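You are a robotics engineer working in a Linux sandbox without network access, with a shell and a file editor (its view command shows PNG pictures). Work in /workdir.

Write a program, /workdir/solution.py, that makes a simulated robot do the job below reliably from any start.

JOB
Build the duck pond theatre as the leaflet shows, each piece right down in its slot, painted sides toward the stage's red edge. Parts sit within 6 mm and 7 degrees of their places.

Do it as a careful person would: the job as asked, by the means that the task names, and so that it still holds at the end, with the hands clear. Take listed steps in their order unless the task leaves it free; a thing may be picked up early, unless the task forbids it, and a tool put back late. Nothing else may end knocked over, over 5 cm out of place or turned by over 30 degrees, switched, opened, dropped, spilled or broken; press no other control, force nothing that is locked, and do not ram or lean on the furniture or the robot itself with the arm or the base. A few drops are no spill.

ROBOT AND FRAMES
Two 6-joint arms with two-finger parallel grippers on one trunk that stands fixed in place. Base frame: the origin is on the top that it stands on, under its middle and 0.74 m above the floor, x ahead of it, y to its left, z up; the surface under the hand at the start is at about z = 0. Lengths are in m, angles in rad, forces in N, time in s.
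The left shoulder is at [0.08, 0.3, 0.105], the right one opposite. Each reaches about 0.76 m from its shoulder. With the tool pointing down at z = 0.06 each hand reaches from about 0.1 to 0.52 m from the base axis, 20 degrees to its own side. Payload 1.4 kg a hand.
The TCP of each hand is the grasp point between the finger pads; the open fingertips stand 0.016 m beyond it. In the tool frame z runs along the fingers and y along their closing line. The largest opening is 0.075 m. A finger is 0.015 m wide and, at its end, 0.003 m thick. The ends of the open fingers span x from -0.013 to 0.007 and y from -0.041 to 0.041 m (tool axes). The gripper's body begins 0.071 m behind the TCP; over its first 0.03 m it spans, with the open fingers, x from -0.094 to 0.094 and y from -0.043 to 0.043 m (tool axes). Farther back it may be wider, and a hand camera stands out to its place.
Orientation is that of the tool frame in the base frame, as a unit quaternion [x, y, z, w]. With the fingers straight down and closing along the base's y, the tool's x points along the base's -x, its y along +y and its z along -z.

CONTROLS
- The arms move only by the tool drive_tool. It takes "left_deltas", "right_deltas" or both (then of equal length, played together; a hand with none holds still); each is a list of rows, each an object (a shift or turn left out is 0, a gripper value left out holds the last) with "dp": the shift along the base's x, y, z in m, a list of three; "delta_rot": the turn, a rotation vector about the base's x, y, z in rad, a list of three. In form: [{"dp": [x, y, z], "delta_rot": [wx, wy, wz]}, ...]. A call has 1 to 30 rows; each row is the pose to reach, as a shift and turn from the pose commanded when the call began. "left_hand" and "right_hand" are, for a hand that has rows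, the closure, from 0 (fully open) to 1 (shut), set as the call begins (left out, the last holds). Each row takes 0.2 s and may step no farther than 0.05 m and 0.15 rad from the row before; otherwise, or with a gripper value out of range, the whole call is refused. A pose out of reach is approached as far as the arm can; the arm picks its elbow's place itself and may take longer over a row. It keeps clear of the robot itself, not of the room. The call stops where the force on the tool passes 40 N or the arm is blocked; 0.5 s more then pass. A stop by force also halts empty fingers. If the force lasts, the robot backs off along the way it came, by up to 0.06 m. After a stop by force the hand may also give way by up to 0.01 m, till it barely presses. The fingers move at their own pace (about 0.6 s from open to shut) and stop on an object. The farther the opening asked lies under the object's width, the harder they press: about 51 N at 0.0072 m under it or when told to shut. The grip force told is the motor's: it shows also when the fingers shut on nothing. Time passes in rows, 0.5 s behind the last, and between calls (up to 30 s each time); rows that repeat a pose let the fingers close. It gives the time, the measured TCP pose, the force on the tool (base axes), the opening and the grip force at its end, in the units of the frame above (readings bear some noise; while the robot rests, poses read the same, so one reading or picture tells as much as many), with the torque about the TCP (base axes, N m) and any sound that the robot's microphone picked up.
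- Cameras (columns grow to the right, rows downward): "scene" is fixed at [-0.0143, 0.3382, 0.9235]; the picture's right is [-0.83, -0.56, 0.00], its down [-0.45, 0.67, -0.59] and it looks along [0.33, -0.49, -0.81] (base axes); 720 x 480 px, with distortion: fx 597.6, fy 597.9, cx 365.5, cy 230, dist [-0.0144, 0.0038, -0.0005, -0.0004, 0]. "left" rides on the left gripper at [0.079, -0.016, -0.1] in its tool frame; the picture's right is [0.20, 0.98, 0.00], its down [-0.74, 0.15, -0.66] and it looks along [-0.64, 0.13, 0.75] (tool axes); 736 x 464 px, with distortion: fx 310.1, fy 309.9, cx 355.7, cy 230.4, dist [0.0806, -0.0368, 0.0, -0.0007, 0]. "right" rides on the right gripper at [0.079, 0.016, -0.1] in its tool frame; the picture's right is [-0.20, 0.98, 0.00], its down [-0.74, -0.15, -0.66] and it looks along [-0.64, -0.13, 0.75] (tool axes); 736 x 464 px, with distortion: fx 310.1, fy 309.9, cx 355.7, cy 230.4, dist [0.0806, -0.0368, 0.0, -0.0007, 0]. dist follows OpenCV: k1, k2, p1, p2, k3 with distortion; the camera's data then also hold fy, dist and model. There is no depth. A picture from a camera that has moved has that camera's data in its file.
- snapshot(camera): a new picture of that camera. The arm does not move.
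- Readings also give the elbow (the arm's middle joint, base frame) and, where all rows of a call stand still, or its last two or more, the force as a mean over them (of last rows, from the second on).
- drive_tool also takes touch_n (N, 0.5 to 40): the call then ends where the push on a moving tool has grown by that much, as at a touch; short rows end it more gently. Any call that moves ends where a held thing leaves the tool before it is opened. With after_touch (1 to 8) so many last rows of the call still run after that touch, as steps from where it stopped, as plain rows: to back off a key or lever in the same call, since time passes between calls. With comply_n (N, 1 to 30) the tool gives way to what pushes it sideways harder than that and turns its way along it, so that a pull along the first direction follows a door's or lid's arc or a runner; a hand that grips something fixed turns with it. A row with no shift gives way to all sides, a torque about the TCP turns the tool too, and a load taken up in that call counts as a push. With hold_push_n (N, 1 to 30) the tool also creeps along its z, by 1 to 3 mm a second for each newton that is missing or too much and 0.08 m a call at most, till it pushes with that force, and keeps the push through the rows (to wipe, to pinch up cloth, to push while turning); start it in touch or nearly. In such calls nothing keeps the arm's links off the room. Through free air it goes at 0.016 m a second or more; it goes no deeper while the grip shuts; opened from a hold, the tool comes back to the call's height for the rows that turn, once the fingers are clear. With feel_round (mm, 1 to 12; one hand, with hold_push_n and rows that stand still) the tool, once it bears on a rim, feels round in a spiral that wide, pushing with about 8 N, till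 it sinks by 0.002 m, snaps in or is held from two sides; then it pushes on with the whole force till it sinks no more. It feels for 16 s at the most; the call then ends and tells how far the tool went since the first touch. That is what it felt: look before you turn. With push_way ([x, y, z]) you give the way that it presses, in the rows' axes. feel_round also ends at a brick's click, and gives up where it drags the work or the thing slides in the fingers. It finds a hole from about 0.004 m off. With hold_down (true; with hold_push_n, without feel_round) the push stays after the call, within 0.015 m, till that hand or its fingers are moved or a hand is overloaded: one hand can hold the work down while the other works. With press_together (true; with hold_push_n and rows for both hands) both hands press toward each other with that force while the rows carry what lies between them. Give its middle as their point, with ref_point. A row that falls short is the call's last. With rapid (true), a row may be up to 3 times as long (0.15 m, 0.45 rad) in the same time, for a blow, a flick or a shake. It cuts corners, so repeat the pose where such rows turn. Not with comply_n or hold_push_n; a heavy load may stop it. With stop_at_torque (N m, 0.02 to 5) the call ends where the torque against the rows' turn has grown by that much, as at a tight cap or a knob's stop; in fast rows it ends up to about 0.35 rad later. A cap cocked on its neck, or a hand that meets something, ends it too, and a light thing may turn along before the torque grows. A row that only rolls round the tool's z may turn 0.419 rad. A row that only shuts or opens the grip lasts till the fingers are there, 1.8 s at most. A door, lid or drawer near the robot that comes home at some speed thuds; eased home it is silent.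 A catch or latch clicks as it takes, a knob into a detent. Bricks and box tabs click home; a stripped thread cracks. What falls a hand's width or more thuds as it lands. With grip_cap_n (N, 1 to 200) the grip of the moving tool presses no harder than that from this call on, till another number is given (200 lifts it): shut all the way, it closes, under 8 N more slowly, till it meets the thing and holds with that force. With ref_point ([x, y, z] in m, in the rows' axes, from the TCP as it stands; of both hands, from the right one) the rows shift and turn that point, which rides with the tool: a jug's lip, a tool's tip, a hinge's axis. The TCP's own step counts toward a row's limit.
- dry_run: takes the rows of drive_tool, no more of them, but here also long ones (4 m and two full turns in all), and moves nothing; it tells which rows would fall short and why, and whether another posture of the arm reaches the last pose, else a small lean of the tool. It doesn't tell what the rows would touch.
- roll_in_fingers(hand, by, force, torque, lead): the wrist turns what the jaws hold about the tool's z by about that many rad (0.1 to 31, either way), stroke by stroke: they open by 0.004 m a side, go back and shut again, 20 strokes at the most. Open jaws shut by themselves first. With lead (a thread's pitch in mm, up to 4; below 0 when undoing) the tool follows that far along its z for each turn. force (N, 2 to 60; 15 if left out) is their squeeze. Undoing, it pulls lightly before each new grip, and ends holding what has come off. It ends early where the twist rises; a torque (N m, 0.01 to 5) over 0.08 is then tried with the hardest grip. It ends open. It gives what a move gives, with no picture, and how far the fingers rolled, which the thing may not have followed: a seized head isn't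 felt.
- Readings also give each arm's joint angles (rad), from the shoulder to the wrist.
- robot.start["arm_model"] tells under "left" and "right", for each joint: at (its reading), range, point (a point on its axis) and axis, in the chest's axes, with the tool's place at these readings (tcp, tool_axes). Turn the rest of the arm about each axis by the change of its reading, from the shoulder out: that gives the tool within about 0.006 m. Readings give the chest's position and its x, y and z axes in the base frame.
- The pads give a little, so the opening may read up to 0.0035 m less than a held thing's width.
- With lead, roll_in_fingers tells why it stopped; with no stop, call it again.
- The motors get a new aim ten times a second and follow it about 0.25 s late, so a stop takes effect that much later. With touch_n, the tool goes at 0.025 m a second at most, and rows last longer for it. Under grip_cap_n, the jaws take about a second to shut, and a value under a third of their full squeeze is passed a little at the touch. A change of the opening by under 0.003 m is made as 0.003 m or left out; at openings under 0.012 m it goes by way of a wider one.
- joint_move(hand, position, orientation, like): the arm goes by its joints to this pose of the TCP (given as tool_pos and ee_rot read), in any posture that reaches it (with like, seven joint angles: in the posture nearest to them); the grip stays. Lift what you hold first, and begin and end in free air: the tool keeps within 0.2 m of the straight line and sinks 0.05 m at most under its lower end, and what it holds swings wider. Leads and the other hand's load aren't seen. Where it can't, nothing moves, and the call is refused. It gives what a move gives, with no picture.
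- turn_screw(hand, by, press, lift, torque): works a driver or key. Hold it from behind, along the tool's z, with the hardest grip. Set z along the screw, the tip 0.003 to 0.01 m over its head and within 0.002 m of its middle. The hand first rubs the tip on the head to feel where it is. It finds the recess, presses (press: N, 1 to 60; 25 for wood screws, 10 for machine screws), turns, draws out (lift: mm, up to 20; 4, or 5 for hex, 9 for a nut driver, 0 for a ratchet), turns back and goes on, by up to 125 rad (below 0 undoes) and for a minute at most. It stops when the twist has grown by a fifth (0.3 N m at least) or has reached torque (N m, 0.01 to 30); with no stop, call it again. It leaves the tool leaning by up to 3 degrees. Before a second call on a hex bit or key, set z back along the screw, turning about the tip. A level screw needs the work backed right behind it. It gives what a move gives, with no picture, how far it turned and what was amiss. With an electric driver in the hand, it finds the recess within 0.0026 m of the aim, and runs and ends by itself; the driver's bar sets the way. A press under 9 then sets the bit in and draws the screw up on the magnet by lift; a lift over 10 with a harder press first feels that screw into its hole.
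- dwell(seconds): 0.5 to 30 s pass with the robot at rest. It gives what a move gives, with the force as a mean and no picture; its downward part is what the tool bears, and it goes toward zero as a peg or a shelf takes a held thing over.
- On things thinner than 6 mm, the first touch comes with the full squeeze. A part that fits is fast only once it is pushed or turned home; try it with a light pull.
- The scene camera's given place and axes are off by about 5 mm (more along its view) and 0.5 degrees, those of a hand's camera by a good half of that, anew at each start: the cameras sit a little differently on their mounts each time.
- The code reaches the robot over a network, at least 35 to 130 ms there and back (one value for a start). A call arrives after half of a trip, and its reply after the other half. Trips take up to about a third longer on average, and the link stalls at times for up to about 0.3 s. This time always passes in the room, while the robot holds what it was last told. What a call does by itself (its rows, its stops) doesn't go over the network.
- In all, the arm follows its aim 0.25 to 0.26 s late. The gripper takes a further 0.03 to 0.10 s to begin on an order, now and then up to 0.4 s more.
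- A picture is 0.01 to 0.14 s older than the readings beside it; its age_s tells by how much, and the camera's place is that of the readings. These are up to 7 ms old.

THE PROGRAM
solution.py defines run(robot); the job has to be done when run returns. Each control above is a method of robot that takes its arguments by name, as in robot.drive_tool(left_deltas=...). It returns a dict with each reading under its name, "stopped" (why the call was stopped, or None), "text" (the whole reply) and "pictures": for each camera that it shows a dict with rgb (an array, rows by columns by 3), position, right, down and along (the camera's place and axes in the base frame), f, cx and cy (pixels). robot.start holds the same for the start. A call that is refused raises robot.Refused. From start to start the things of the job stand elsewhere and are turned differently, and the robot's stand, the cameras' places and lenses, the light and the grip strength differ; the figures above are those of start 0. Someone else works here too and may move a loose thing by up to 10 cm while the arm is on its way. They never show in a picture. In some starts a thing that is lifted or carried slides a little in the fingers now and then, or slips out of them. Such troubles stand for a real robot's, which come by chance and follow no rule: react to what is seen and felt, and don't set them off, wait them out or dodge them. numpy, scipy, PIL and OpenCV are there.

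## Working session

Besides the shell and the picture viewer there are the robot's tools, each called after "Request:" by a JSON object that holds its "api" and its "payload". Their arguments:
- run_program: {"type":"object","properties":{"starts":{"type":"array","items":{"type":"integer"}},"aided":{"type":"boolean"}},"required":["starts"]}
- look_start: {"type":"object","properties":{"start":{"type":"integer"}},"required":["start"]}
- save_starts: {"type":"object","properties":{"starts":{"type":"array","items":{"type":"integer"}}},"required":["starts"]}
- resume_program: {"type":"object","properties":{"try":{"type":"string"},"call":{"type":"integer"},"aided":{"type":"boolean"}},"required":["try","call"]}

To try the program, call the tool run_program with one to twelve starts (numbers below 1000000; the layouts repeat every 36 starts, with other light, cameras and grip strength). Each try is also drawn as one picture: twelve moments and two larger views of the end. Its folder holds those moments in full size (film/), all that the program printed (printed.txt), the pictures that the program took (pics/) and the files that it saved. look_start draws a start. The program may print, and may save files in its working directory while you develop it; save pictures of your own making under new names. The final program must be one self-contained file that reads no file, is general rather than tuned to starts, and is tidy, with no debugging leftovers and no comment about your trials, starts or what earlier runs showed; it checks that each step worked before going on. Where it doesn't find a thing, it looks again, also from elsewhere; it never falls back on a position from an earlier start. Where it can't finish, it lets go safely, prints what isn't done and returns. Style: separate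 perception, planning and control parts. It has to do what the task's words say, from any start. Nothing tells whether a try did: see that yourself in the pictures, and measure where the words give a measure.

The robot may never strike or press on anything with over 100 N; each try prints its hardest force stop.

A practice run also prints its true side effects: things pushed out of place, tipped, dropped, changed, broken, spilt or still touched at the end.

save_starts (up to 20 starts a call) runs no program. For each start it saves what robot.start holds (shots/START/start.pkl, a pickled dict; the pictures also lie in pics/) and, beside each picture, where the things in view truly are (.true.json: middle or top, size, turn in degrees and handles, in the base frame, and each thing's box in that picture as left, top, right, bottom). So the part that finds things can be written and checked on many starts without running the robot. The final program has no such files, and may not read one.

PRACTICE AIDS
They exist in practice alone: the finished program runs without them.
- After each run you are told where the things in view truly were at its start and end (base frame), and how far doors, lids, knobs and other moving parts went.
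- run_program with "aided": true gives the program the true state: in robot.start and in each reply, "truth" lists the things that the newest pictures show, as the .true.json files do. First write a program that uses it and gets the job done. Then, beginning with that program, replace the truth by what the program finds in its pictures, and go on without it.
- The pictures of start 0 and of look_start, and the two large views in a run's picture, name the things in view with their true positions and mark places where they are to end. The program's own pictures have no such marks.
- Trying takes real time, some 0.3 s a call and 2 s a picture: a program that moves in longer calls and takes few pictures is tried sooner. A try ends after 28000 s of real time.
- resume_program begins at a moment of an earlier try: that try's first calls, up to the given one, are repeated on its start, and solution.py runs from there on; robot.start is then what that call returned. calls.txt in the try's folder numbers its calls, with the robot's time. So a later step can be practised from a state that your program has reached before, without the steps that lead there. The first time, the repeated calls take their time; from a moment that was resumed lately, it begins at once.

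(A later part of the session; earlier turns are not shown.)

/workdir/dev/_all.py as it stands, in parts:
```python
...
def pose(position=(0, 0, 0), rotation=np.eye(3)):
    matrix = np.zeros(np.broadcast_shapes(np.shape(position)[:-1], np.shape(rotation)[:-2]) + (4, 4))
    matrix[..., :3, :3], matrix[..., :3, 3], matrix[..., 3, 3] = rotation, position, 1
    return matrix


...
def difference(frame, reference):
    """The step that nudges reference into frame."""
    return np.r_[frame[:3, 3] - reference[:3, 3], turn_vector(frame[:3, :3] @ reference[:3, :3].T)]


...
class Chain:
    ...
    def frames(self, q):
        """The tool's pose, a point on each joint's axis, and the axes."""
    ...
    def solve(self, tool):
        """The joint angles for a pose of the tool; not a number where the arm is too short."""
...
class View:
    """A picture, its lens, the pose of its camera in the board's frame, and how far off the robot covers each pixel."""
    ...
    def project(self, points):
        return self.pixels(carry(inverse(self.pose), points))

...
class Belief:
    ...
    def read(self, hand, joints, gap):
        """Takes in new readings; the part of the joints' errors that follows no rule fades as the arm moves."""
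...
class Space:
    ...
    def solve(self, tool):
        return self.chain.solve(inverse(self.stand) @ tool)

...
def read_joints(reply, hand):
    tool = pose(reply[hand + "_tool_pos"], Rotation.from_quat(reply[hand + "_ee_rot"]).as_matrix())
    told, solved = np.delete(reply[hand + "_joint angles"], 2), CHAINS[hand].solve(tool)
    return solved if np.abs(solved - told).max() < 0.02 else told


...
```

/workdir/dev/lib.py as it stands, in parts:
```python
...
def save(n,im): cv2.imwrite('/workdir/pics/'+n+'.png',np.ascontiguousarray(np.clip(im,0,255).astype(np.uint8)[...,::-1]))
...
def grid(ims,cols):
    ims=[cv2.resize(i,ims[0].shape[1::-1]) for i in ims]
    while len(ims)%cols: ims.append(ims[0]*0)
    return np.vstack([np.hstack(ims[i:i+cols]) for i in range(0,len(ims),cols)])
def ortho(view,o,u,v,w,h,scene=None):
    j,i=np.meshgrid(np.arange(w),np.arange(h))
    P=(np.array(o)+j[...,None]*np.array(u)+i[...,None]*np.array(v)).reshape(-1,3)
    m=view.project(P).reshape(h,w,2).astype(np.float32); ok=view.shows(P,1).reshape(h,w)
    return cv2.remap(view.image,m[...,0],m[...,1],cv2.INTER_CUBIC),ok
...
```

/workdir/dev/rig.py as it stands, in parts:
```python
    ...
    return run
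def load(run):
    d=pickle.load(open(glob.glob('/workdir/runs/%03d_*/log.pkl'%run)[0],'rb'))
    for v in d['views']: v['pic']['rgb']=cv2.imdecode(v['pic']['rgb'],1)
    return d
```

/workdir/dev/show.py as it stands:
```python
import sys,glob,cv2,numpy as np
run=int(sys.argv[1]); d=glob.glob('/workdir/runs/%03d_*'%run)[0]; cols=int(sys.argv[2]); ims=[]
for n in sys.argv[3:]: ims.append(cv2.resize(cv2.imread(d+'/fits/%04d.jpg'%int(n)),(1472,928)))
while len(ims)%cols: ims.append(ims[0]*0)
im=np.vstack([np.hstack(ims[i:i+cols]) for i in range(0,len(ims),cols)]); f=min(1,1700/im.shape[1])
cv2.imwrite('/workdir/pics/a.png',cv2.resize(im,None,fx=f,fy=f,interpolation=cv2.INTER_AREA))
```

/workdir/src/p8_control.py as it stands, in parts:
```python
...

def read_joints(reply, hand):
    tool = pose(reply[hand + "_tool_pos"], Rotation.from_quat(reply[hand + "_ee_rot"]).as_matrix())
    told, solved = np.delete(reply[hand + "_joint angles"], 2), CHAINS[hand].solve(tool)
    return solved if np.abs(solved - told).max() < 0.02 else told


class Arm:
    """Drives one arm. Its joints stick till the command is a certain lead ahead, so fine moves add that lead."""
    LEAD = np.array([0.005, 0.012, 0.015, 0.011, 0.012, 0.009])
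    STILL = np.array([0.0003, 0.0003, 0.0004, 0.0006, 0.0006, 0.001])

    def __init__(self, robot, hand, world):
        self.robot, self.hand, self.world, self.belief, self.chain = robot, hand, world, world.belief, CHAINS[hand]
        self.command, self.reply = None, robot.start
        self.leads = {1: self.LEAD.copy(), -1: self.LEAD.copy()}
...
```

View /workdir/start0/pics/000_scene.png

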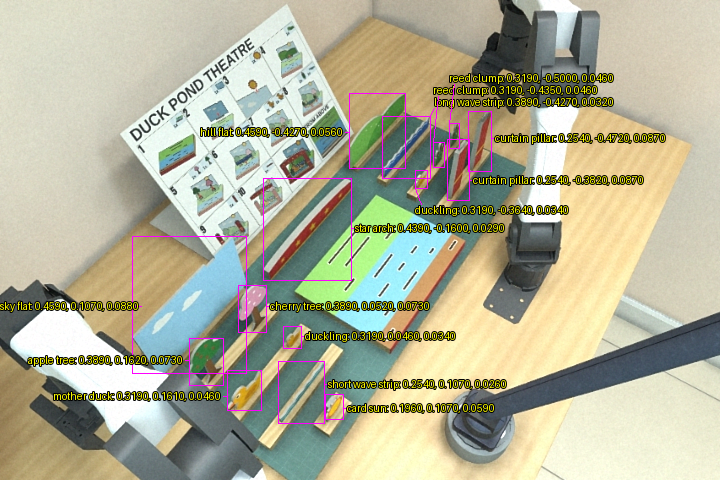

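```bash
cd /workdir; cat dev/tabs.py dev/room.py dev/lag.py dev/t10.py dev/t11.py; ls runs; ls runs/012_start0/fits runs/012_start7/fits; python dev/show.py 12 2 37 40 44 47; ls runs/012_start0
```

```text
import sys; sys.path.insert(0,'/workdir/dev')
from rig import *
def rect(d,n,name,x,y0,y1,z0,z1,sc=10,outline=True):
    v=[q for q in d['views'] if q['n']==n][0]; V=View(v['pic']); V.pose=v['pose']; T=v['pieces'][name]
    w,h=int((y1-y0)*sc),int((z1-z0)*sc)
    im,ok=ortho(V,carry(T,np.array([x,y1,z1])*MM),T[:3,1]*-MM/sc,T[:3,2]*-MM/sc,w,h); im=np.clip(im,0,255).astype(np.uint8)
    for y in range(int(np.ceil(y0/5))*5,int(y1)+1,5):
        for z in range(int(np.ceil(z0/5))*5,int(z1)+1,5): cv2.circle(im,(int((y1-y)*sc),int((z1-z)*sc)),3 if y==0 or z==0 else 1,(255,0,255),-1)
    cv2.putText(im,'%d %s'%(n,name),(5,18),0,0.55,(255,0,255),2); return im
if __name__=='__main__':
    d=load(10)
    ims=[rect(d,n,k,x,-28+o,28+o,-20,12) for n,k,x,o in ((54,'sky',-2,35),(54,'sky',-2,-35),(100,'apple tree',-2,0),(106,'apple tree',-2,0),(146,'mother duck',-2,0),(152,'mother duck',-2,0),(195,'second duckling',-2,0),(201,'second duckling',-2,0),(242,'right reed',-2,0),(248,'right reed',-2,0),(291,'left pillar',-2,0),(295,'left pillar',-2,0))]
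    save('a',grid(ims,3))
import sys; sys.path.insert(0,'/workdir/dev')
from rig import *
def scene_view(n):
    w=World(); st=start(n); reads(w.belief,st); e=Eyes(Still(st),w); lib.REPORT=lambda *a:None
    assert e.find_board(); v=e.view('scene'); e.place(v); return v,w
def run_view(d,n):
    q=[q for q in d['views'] if q['n']==n][0]; v=View(q['pic']); v.pose=q['pose']; return v
def on(v,px,axis,val,flip=False):
    px=np.array([px],float)
    if flip: px=v.size-1-px
    r=v.rays(px)[0]; o=v.pose[:3,3]; return (o+r*(val/1000-o[axis])/r[axis])*1000
if __name__=='__main__':
    d=load(10); v=run_view(d,54)
    p=on(v,(350,418),2,0,True); print('back-left corner',p)
    for y in (p[1],590,600): print(y,[on(v,q,1,y,True) for q in ((68,243),(170,226),(350,418))])
    v=run_view(d,171); print(on(v,(1003-736,456),2,0,True),[on(v,q,1,595,True) for q in ((825-736,225),(736-736,420))])
    V={n:scene_view(n)[0] for n in (0,6,7,9)}
    sx=720/736; sy=480/464
    C={'TL':{0:(859,595),6:(1537,552),7:(118,1048),9:(854,1082)},'TR':{0:(1030,468),7:(311,969),9:(1003,958)},'BR':{0:(1098,603),6:(1830,592),7:(373,1103),9:(1081,1092)},'BL':{0:(948,711),6:(1622,693)}}
    off={0:(736,464),6:(1472,464),7:(0,928),9:(736,928)}
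    for k,c in C.items():
        A=np.zeros((3,3)); b=np.zeros(3); L=[]
        for n,px in c.items():
            r=V[n].rays([((px[0]-off[n][0])*sx,(px[1]-off[n][1])*sy)])[0]; P=np.eye(3)-np.outer(r,r); A+=P; b+=P@V[n].pose[:3,3]; L.append((P,V[n].pose[:3,3]))
        x=np.linalg.solve(A,b); print(k,x*1000,[round(1000*np.linalg.norm(P@(x-o)),1) for P,o in L])
    for n,pts in {0:[(1115,478),(1441,602),(1272,900),(760,770)],7:[(418,1010),(700,1128)],9:[(1390,1060)],6:[(2148,645)]}.items():
        print(n,[on(V[n],((p[0]-off[n][0])*sx,(p[1]-off[n][1])*sy),2,0).round() for p in pts])
import sys; sys.path.insert(0,'/workdir/dev')
from rig import *
def moves(run):
    d=load(run); cmd={}; rd={}; out=[]
    for i,(n,kw,r) in enumerate(d['log']):
        if n=='snapshot': continue
        for h in HANDS:
            c=CHAINS[h]; q=read_joints(r,h)
            if n=='joint_move' and kw['hand']==h: cmd[h]=c.solve(pose(kw['position'],Rotation.from_quat(kw['orientation']).as_matrix()))
            if h+'_deltas' in kw and h in cmd:
                T=c.tool(cmd[h]); Q=np.array([c.solve(nudged(T,np.r_[x['dp'],x['delta_rot']])) for x in kw[h+'_deltas']])
                out.append(dict(n=i+1,hand=h,c0=cmd[h],Q=Q,q0=rd[h],q1=q,t=r['time_s'],f=r[h+'_force'])); cmd[h]=Q[-1]
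            rd[h]=q
    return out
if __name__=='__main__':
    M=moves(int(sys.argv[1]))
    W=np.full((900,1700,3),255,np.uint8)
    for a,h in enumerate(HANDS):
        for j in range(6):
            ox,oy=j*283+141,a*450+225; cv2.line(W,(ox-140,oy),(ox+140,oy),(0,0,0)); cv2.line(W,(ox-140,oy-220),(ox-140,oy+220),(0,0,0))
            for k in (-30,-20,-10,10,20,30): cv2.line(W,(ox-140,oy-k*6),(ox+140,oy-k*6),(220,220,220))
            P=[]
            for m in M:
                if m['hand']!=h: continue
                Q=m['Q']; mv=(m['q1']-m['q0'])[j]
                if len(Q)<3 or np.abs(Q[-1]-Q[-3]).max()>1e-5 or abs(mv)<0.0015: continue
                P.append((CHAINS[h].load(m['q1'])[j] if j in(1,2,3,4) else m['q1'][j],(Q[-1]-m['q1'])[j],mv))
            P=np.array(P); lo,hi=P[:,0].min(),P[:,0].max(); cv2.putText(W,'%s %d %.2f..%.2f'%(h,j,lo,hi),(ox-135,oy-205),0,.5,(0,0,0))
            for x,y,mv in P: cv2.circle(W,(int(ox-130+260*(x-lo)/(hi-lo)),int(oy-y*6000)),2 if abs(mv)<.01 else 4,(255,0,0) if mv>0 else (0,0,255),-1 if abs(mv)<.01 else 1)
    save('a',W)
from lib import *
def world_at(x,y):
    s=start(0); w=World(); reads(w.belief,s); w.belief.reset('board',np.zeros((6,6)),pose([x,y,0])); w.update(); return w
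def desc(g):
    z=g.tool[:3,2]; p=carry(g.tool,PAD.mean(0))*1000
    return '%s side%+d tilt%+4.0f at(%4.0f,%4.0f) s%.1f m%.2f'%(g.hand[0],g.tool[0,1],np.degrees(np.arctan2(z[1],-z[2])),p[1],p[2],g.score,g.bare.margin(g.q).min())
if __name__=='__main__':
  res={}
  for xy in [(.277,-.16),(.277,-.21),(.327,-.16),(.327,-.11),(.277,-.06)]:
    w=world_at(*xy); t=time.time()
    for n,p in w.pieces.items():
        g=choose_grasp(w,p); res.setdefault(n,[]).append(desc(g) if g else '-'*40)
        w.belief.reset(n,w.IN_SLOT,p.goal); w.update()
    print(xy,time.time()-t)
  for n in res: print('%-9s'%n[:9],' | '.join(res[n]))
from t10 import *
def why(xy,name,hands=HANDS):
    w=world_at(*xy)
    for n,p in w.pieces.items():
        if n==name: break
        w.belief.reset(n,w.IN_SLOT,p.goal); w.update()
    tools,marks,width=face_grasps(p); gap=width+.01; rise=(p.depth+.006)*UP
    z=tools[:,:3,2]; key=np.c_[np.round(tools[:,0,1]),np.round(np.degrees(np.arctan2(z[:,1],-z[:,2])))]
    for hand in hands:
        sp=[Space(w,hand,gap,without=[p],extra=[Body(p.shape,pl)],alone=True) for pl in (p.pose,p.goal)]
        q=np.array([sp[0].solve(shifted(pl@tools,l)) for pl in (p.pose,p.goal) for l in (0*UP,rise)]); m=sp[0].margin(q)
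        for k in np.unique(key,axis=0):
            I=np.flatnonzero((key==k).all(1)); a=m[:2,I].min(0)>.05; b=m[2:,I].min(0)>.05
            if not(a.any() or b.any()): continue
            c0=np.where(a,sp[0].clearance(q[0,I]),-1); c1=np.where(b,sp[1].clearance(q[2,I]),-1); both=np.minimum(c0,c1); j=both.argmax()
            if max(c0.max(),c1.max())>-.004: print(hand[0],k,'pick %.0f place %.0f both %.1f'%(max(c0.max()*1000,-99),max(c1.max()*1000,-99),max(both.max()*1000,-99)),(carry(tools[I[j]],PAD.mean(0))[1:]*1000).round(),'%.2f'%m[:,I[j]].min(), end=' || ')
    print()
if __name__=='__main__':
  for xy,n in [((.277,-.16),'hill'),((.327,-.16),'hill'),((.277,-.21),'long wave')]: print(xy,n); why(xy,n,['right'])
002_start1
004_start0
005_start0
006_start0
007_start0
008_start0
009_start0
010_start0
011_start0
011_start1
011_start2
012_start0
012_start7
runs/012_start0/fits:
0001.jpg
0003.jpg
0008.jpg
0013.jpg
0015.jpg
0018.jpg
0021.jpg
0025.jpg
0027.jpg
0030.jpg
0033.jpg
0037.jpg
0040.jpg
0044.jpg
0047.jpg
0051.jpg
0054.jpg
0057.jpg

runs/012_start7/fits:
0001.jpg
0003.jpg
0008.jpg
0014.jpg
0016.jpg
0019.jpg
0022.jpg
0026.jpg
0028.jpg
0031.jpg
0034.jpg
0038.jpg
0042.jpg
0046.jpg
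0049.jpg
0052.jpg
0055.jpg
0058.jpg
0061.jpg
calls.txt
film
film.png
fits
log.pkl
pics
printed.txt
solution.py[ WARN:0@0.008] global loadsave.cpp:275 findDecoder imread_('/workdir/runs/012_start7/fits/0037.jpg'): can't open/read file: check file path/integrity
Traceback (most recent call last):
  File "/workdir/dev/show.py", line 3, in <module>
    for n in sys.argv[3:]: ims.append(cv2.resize(cv2.imread(d+'/fits/%04d.jpg'%int(n)),(1472,928)))
                                      ~~~~~~~~~~^^^^^^^^^^^^^^^^^^^^^^^^^^^^^^^^^^^^^^^^^^^^^^^^^^
cv2.error: OpenCV(4.12.0) /io/opencv/modules/imgproc/src/resize.cpp:4208: error: (-215:Assertion failed) !ssize.empty() in function 'resize'
```

```bash
cd /workdir; cat > dev/show.py <<'E'
import sys,glob,cv2,numpy as np
run,_,st=sys.argv[1].partition('.'); d=sorted(glob.glob('/workdir/runs/%03d_start%s'%(int(run),st or '*')))[0]; cols=int(sys.argv[2]); ims=[]
for n in sys.argv[3:]: ims.append(cv2.resize(cv2.imread(d+'/fits/%04d.jpg'%int(n)),(1472,928)))
while len(ims)%cols: ims.append(ims[0]*0)
im=np.vstack([np.hstack(ims[i:i+cols]) for i in range(0,len(ims),cols)]); f=min(1,1700/im.shape[1])
cv2.imwrite('/workdir/pics/a.png',cv2.resize(im,None,fx=f,fy=f,interpolation=cv2.INTER_AREA))
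E
sed -i "s|def load(run):|def load(run,st='*'):|; s|glob.glob('/workdir/runs/%03d_\*/log.pkl'%run)\[0\]|sorted(glob.glob('/workdir/runs/%03d_start%s/log.pkl'%(run,st)))[0]|" dev/rig.py; tail -5 dev/rig.py
cat > dev/t12.py <<'E'
from rig import *
d=load(12,0); ims=[]
for n in (37,40,44,47,51):
    q=[q for q in d['views'] if q['n']==n][0]; v=View(q['pic']); v.pose=q['pose']
    c=v.project(np.array([[-.081,.267,.052]]))[0]; print(n,q['sup'],(v.pose[:3,3]-[-.081,.267,.059])*1000)
    M=np.array([[1/4,0,c[0]-70],[0,1/4,c[1]-70]]); im=cv2.warpAffine(v.image,M,(560,560),flags=cv2.INTER_CUBIC|cv2.WARP_INVERSE_MAP)
    ims.append(im[::-1,::-1])
save('a',grid(ims,3))
E
cd dev; python t12.py
```

```text
    return run
def load(run,st='*'):
    d=pickle.load(open(sorted(glob.glob('/workdir/runs/%03d_start%s/log.pkl'%(run,st)))[0],'rb'))
    for v in d['views']: v['pic']['rgb']=cv2.imdecode(v['pic']['rgb'],1)
    return d
37 [(1224, 0.954248366013072)] [-75.689   54.8104  87.6059]
40 [(669, 0.9043348281016442)] [ -3.2452 102.5487  37.6402]
44 [(813, 0.9630996309963099)] [-11.8354 -86.1958  75.291 ]
47 [(460, 0.8695652173913043)] [ 30.7527  -5.4537 124.3929]
51 [(1276, 0.9592476489028213)] [-16.945   25.4929 113.2905]
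```

View /workdir/pics/a.png

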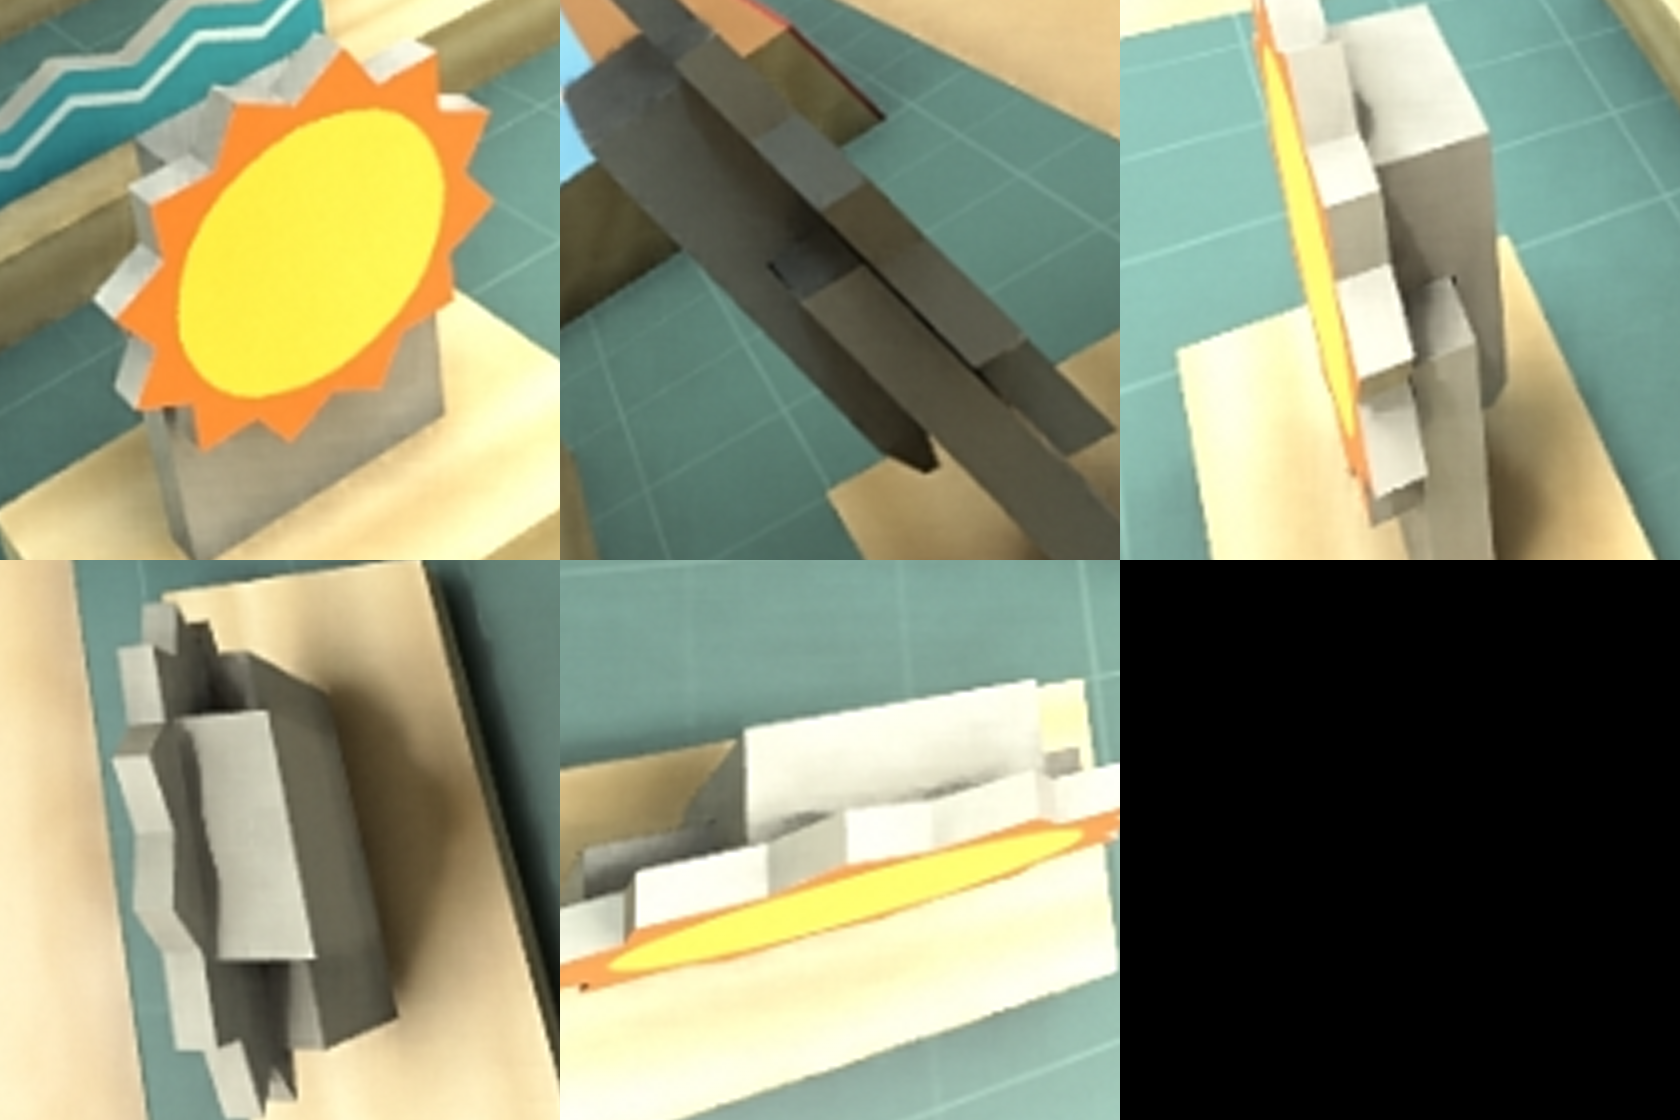

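```bash
cd /workdir/dev; cat > t12.py <<'E'
from rig import *
d=load(12,0); ims=[]
def V(n):
    q=[q for q in d['views'] if q['n']==n][0]; v=View(q['pic']); v.pose=q['pose']; return v
O=np.array([-81,267,59.])
def plane(n,o,u,w,sc=14,W=40,H=50):
    u=np.array(u,float); w=np.array(w,float)
    im,ok=ortho(V(n),(O+o-u*W/2-w*H/2)*MM,u*MM/sc,w*MM/sc,W*sc,H*sc); im=np.clip(im*1.3 if n==40 else im,0,255).astype(np.uint8)
    for i in range(-W//2,W//2+1,5):
        for j in range(-H//2,H//2+1,5): cv2.circle(im,(int((i+W/2)*sc),int((j+H/2)*sc)),3 if i==0 or j==0 else 1,(255,0,255),-1)
    cv2.putText(im,'%d %s'%(n,o),(5,18),0,0.55,(255,0,255),2); return im
ims=[plane(40,(0,9,0),(1,0,0),(0,0,-1)),plane(44,(0,-9,0),(1,0,0),(0,0,-1)),plane(37,(-5.5,0,0),(0,-1,0),(0,0,-1)),
 plane(47,(0,0,12),(1,0,0),(0,-1,0)),plane(51,(0,0,12),(1,0,0),(0,-1,0)),plane(44,(0,0,12),(1,0,0),(0,-1,0))]
save('a',grid(ims,3))
E
python t12.py
```

```text
(no output)
```

View /workdir/pics/a.png

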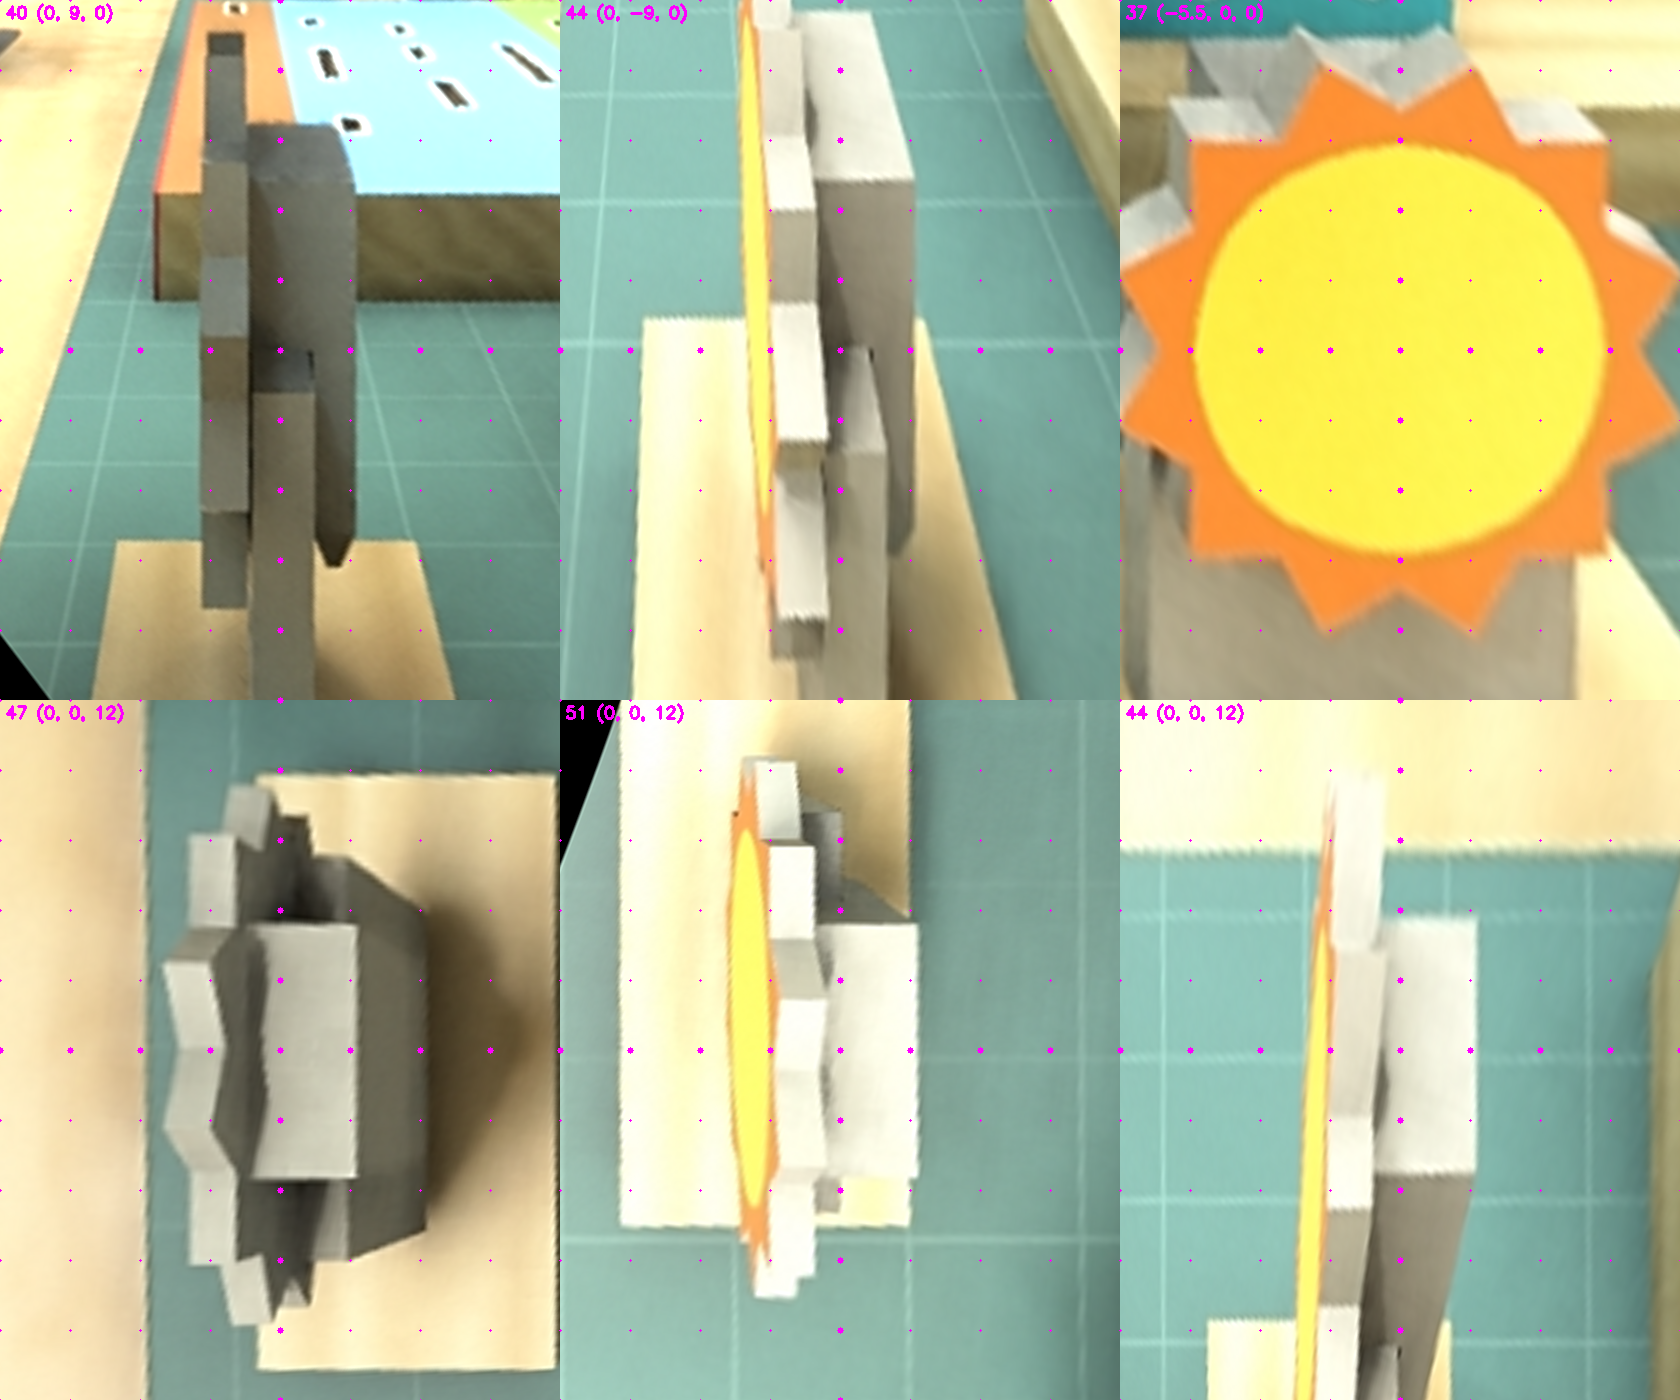

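```bash
cd /workdir/dev; cat > t13.py <<'E'
from rig import *
d=load(10)
def fused(reply,hand,sp=.00015,sq=.0004,sr=.0012):
    c=CHAINS[hand]; tool = pose(reply[hand + "_tool_pos"], Rotation.from_quat(reply[hand + "_ee_rot"]).as_matrix())
    q=np.delete(reply[hand + "_joint angles"], 2); T,P,A=c.frames(q)
    J=np.r_[np.cross(A,T[:3,3]-P).T,A.T]; w=np.r_[[sp]*3,[sr]*3]
    return q+sq**2*J.T@np.linalg.solve(sq**2*J@J.T+np.diag(w**2),difference(tool,T)),difference(tool,T)
R=[r for n,kw,r in d['log'] if n!='snapshot']; K=[kw for n,kw,r in d['log'] if n!='snapshot']
print(R[20]['left_tool_pos'],R[20]['left_ee_rot'],R[20]['left_joint angles'])
D=[];E=[];F=[];G=[]
for a,b,kw in zip(R,R[1:],K[1:]):
    for h in HANDS:
        G.append(fused(b,h)[1])
        if h+'_deltas' not in kw and kw.get('hand')!=h:
            D.append(np.subtract(b[h+'_joint angles'],a[h+'_joint angles'])); E.append(np.subtract(b[h+'_tool_pos'],a[h+'_tool_pos'])); F.append(fused(b,h)[0]-fused(a,h)[0])
for X in (D,E,F,G): X=np.array(X)*1000; print(X.mean(0),np.std(X,0),np.percentile(np.abs(X),90,axis=0))
print(R[20]['text'])
print({k:v for k,v in d['views'][10]['pic'].items() if k!='rgb'})
E
python t13.py
```

```text
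[0.2803, 0.4959, 0.3434] [-0.311, 0.829, 0.157, 0.438] [-0.745, -0.353, 0.0, 1.463, 1.063, 1.536, -0.009]
[-0.0092  0.0229  0.     -0.0505 -0.0138  0.0138  0.0321] [0.5418 0.4538 0.     1.1179 0.6669 0.66   0.473 ] [0.3 0.  0.  2.  0.3 0.  0. ]
[-0.0243 -0.0174  0.005 ] [0.1398 0.1266 0.2604] [0.2 0.2 0.4]
[-0.0203  0.0357 -0.0481 -0.0241  0.0229  0.0265] [0.4518 0.4009 0.9501 0.5883 0.6134 0.4465] [0.6131 0.4272 1.5761 0.5455 0.2684 0.1683]
[ 0.0399  0.0018 -0.0338 -0.0389  0.051  -0.0315] [0.2408 0.212  0.2893 1.103  1.1569 1.0844] [0.3949 0.3552 0.4605 1.7657 1.8856 1.9193]
time_s: 54.3
left_tool_pos: [0.2803, 0.4959, 0.3434]
left_ee_rot: [-0.311, 0.829, 0.157, 0.438]
left_force: [0.1, 0.2, -0.5]
left_mean force: [-0.05, -0.22, -1.59]
left_moment: [0.03, -0.03, 0.02]
left_finger_gap: 0.0139
left_gripper_force: 0.0
left_joint angles: [-0.745, -0.353, 0.0, 1.463, 1.063, 1.536, -0.009]
left_elbow: [0.008, 0.252, 0.3531]
right_tool_pos: [0.1904, -0.3601, 0.1776]
right_ee_rot: [-0.171, 0.952, -0.056, 0.247]
right_force: [-1.0, 0.3, -1.7]
right_mean force: [-0.2, 0.57, -1.56]
right_moment: [-0.06, -0.06, 0.04]
right_finger_gap: 0.0134
right_gripper_force: 0.0
right_joint angles: [-0.447, -0.775, 0.0, 2.114, 1.323, 1.379, -0.754]
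right_elbow: [-0.088, -0.2291, 0.2941]
right joints allow a turn about the tool's z of: [2.793, -1.396]
chest position: [0.0001, -0.0001, 0.1048]
chest axes: [[1.0, 0.0, 0.0], [0.0, 1.0, 0.0], [0.0, 0.0, 1.0]]
{'position': array([ 0.0717, -0.3697,  0.226 ]), 'right': array([-0.1241,  0.9876, -0.0965]), 'down': array([0.3286, 0.1326, 0.9351]), 'along': array([ 0.9363,  0.0844, -0.341 ]), 'f': 310.1, 'cx': 355.7, 'cy': 230.4, 'fy': 309.9, 'dist': array([ 0.0806, -0.0368,  0.    , -0.0007,  0.    ]), 'model': 'radial', 'age_s': 0.044}
```

```bash
cd /workdir; python - <<'E'
import re
s=open('src/p8_control.py').read()
a=s.index('def read_joints'); b=s.index('class Arm')
s=s[:a]+'''def read_joints(reply, hand):
    """The third of the seven angles that the robot tells is not a joint of these arms."""
    return np.delete(reply[hand + "_joint angles"], 2)


'''+s[b:]
open('src/p8_control.py','w').write(s)
E
cd dev; python lag.py 10
```

```text
(no output)
```

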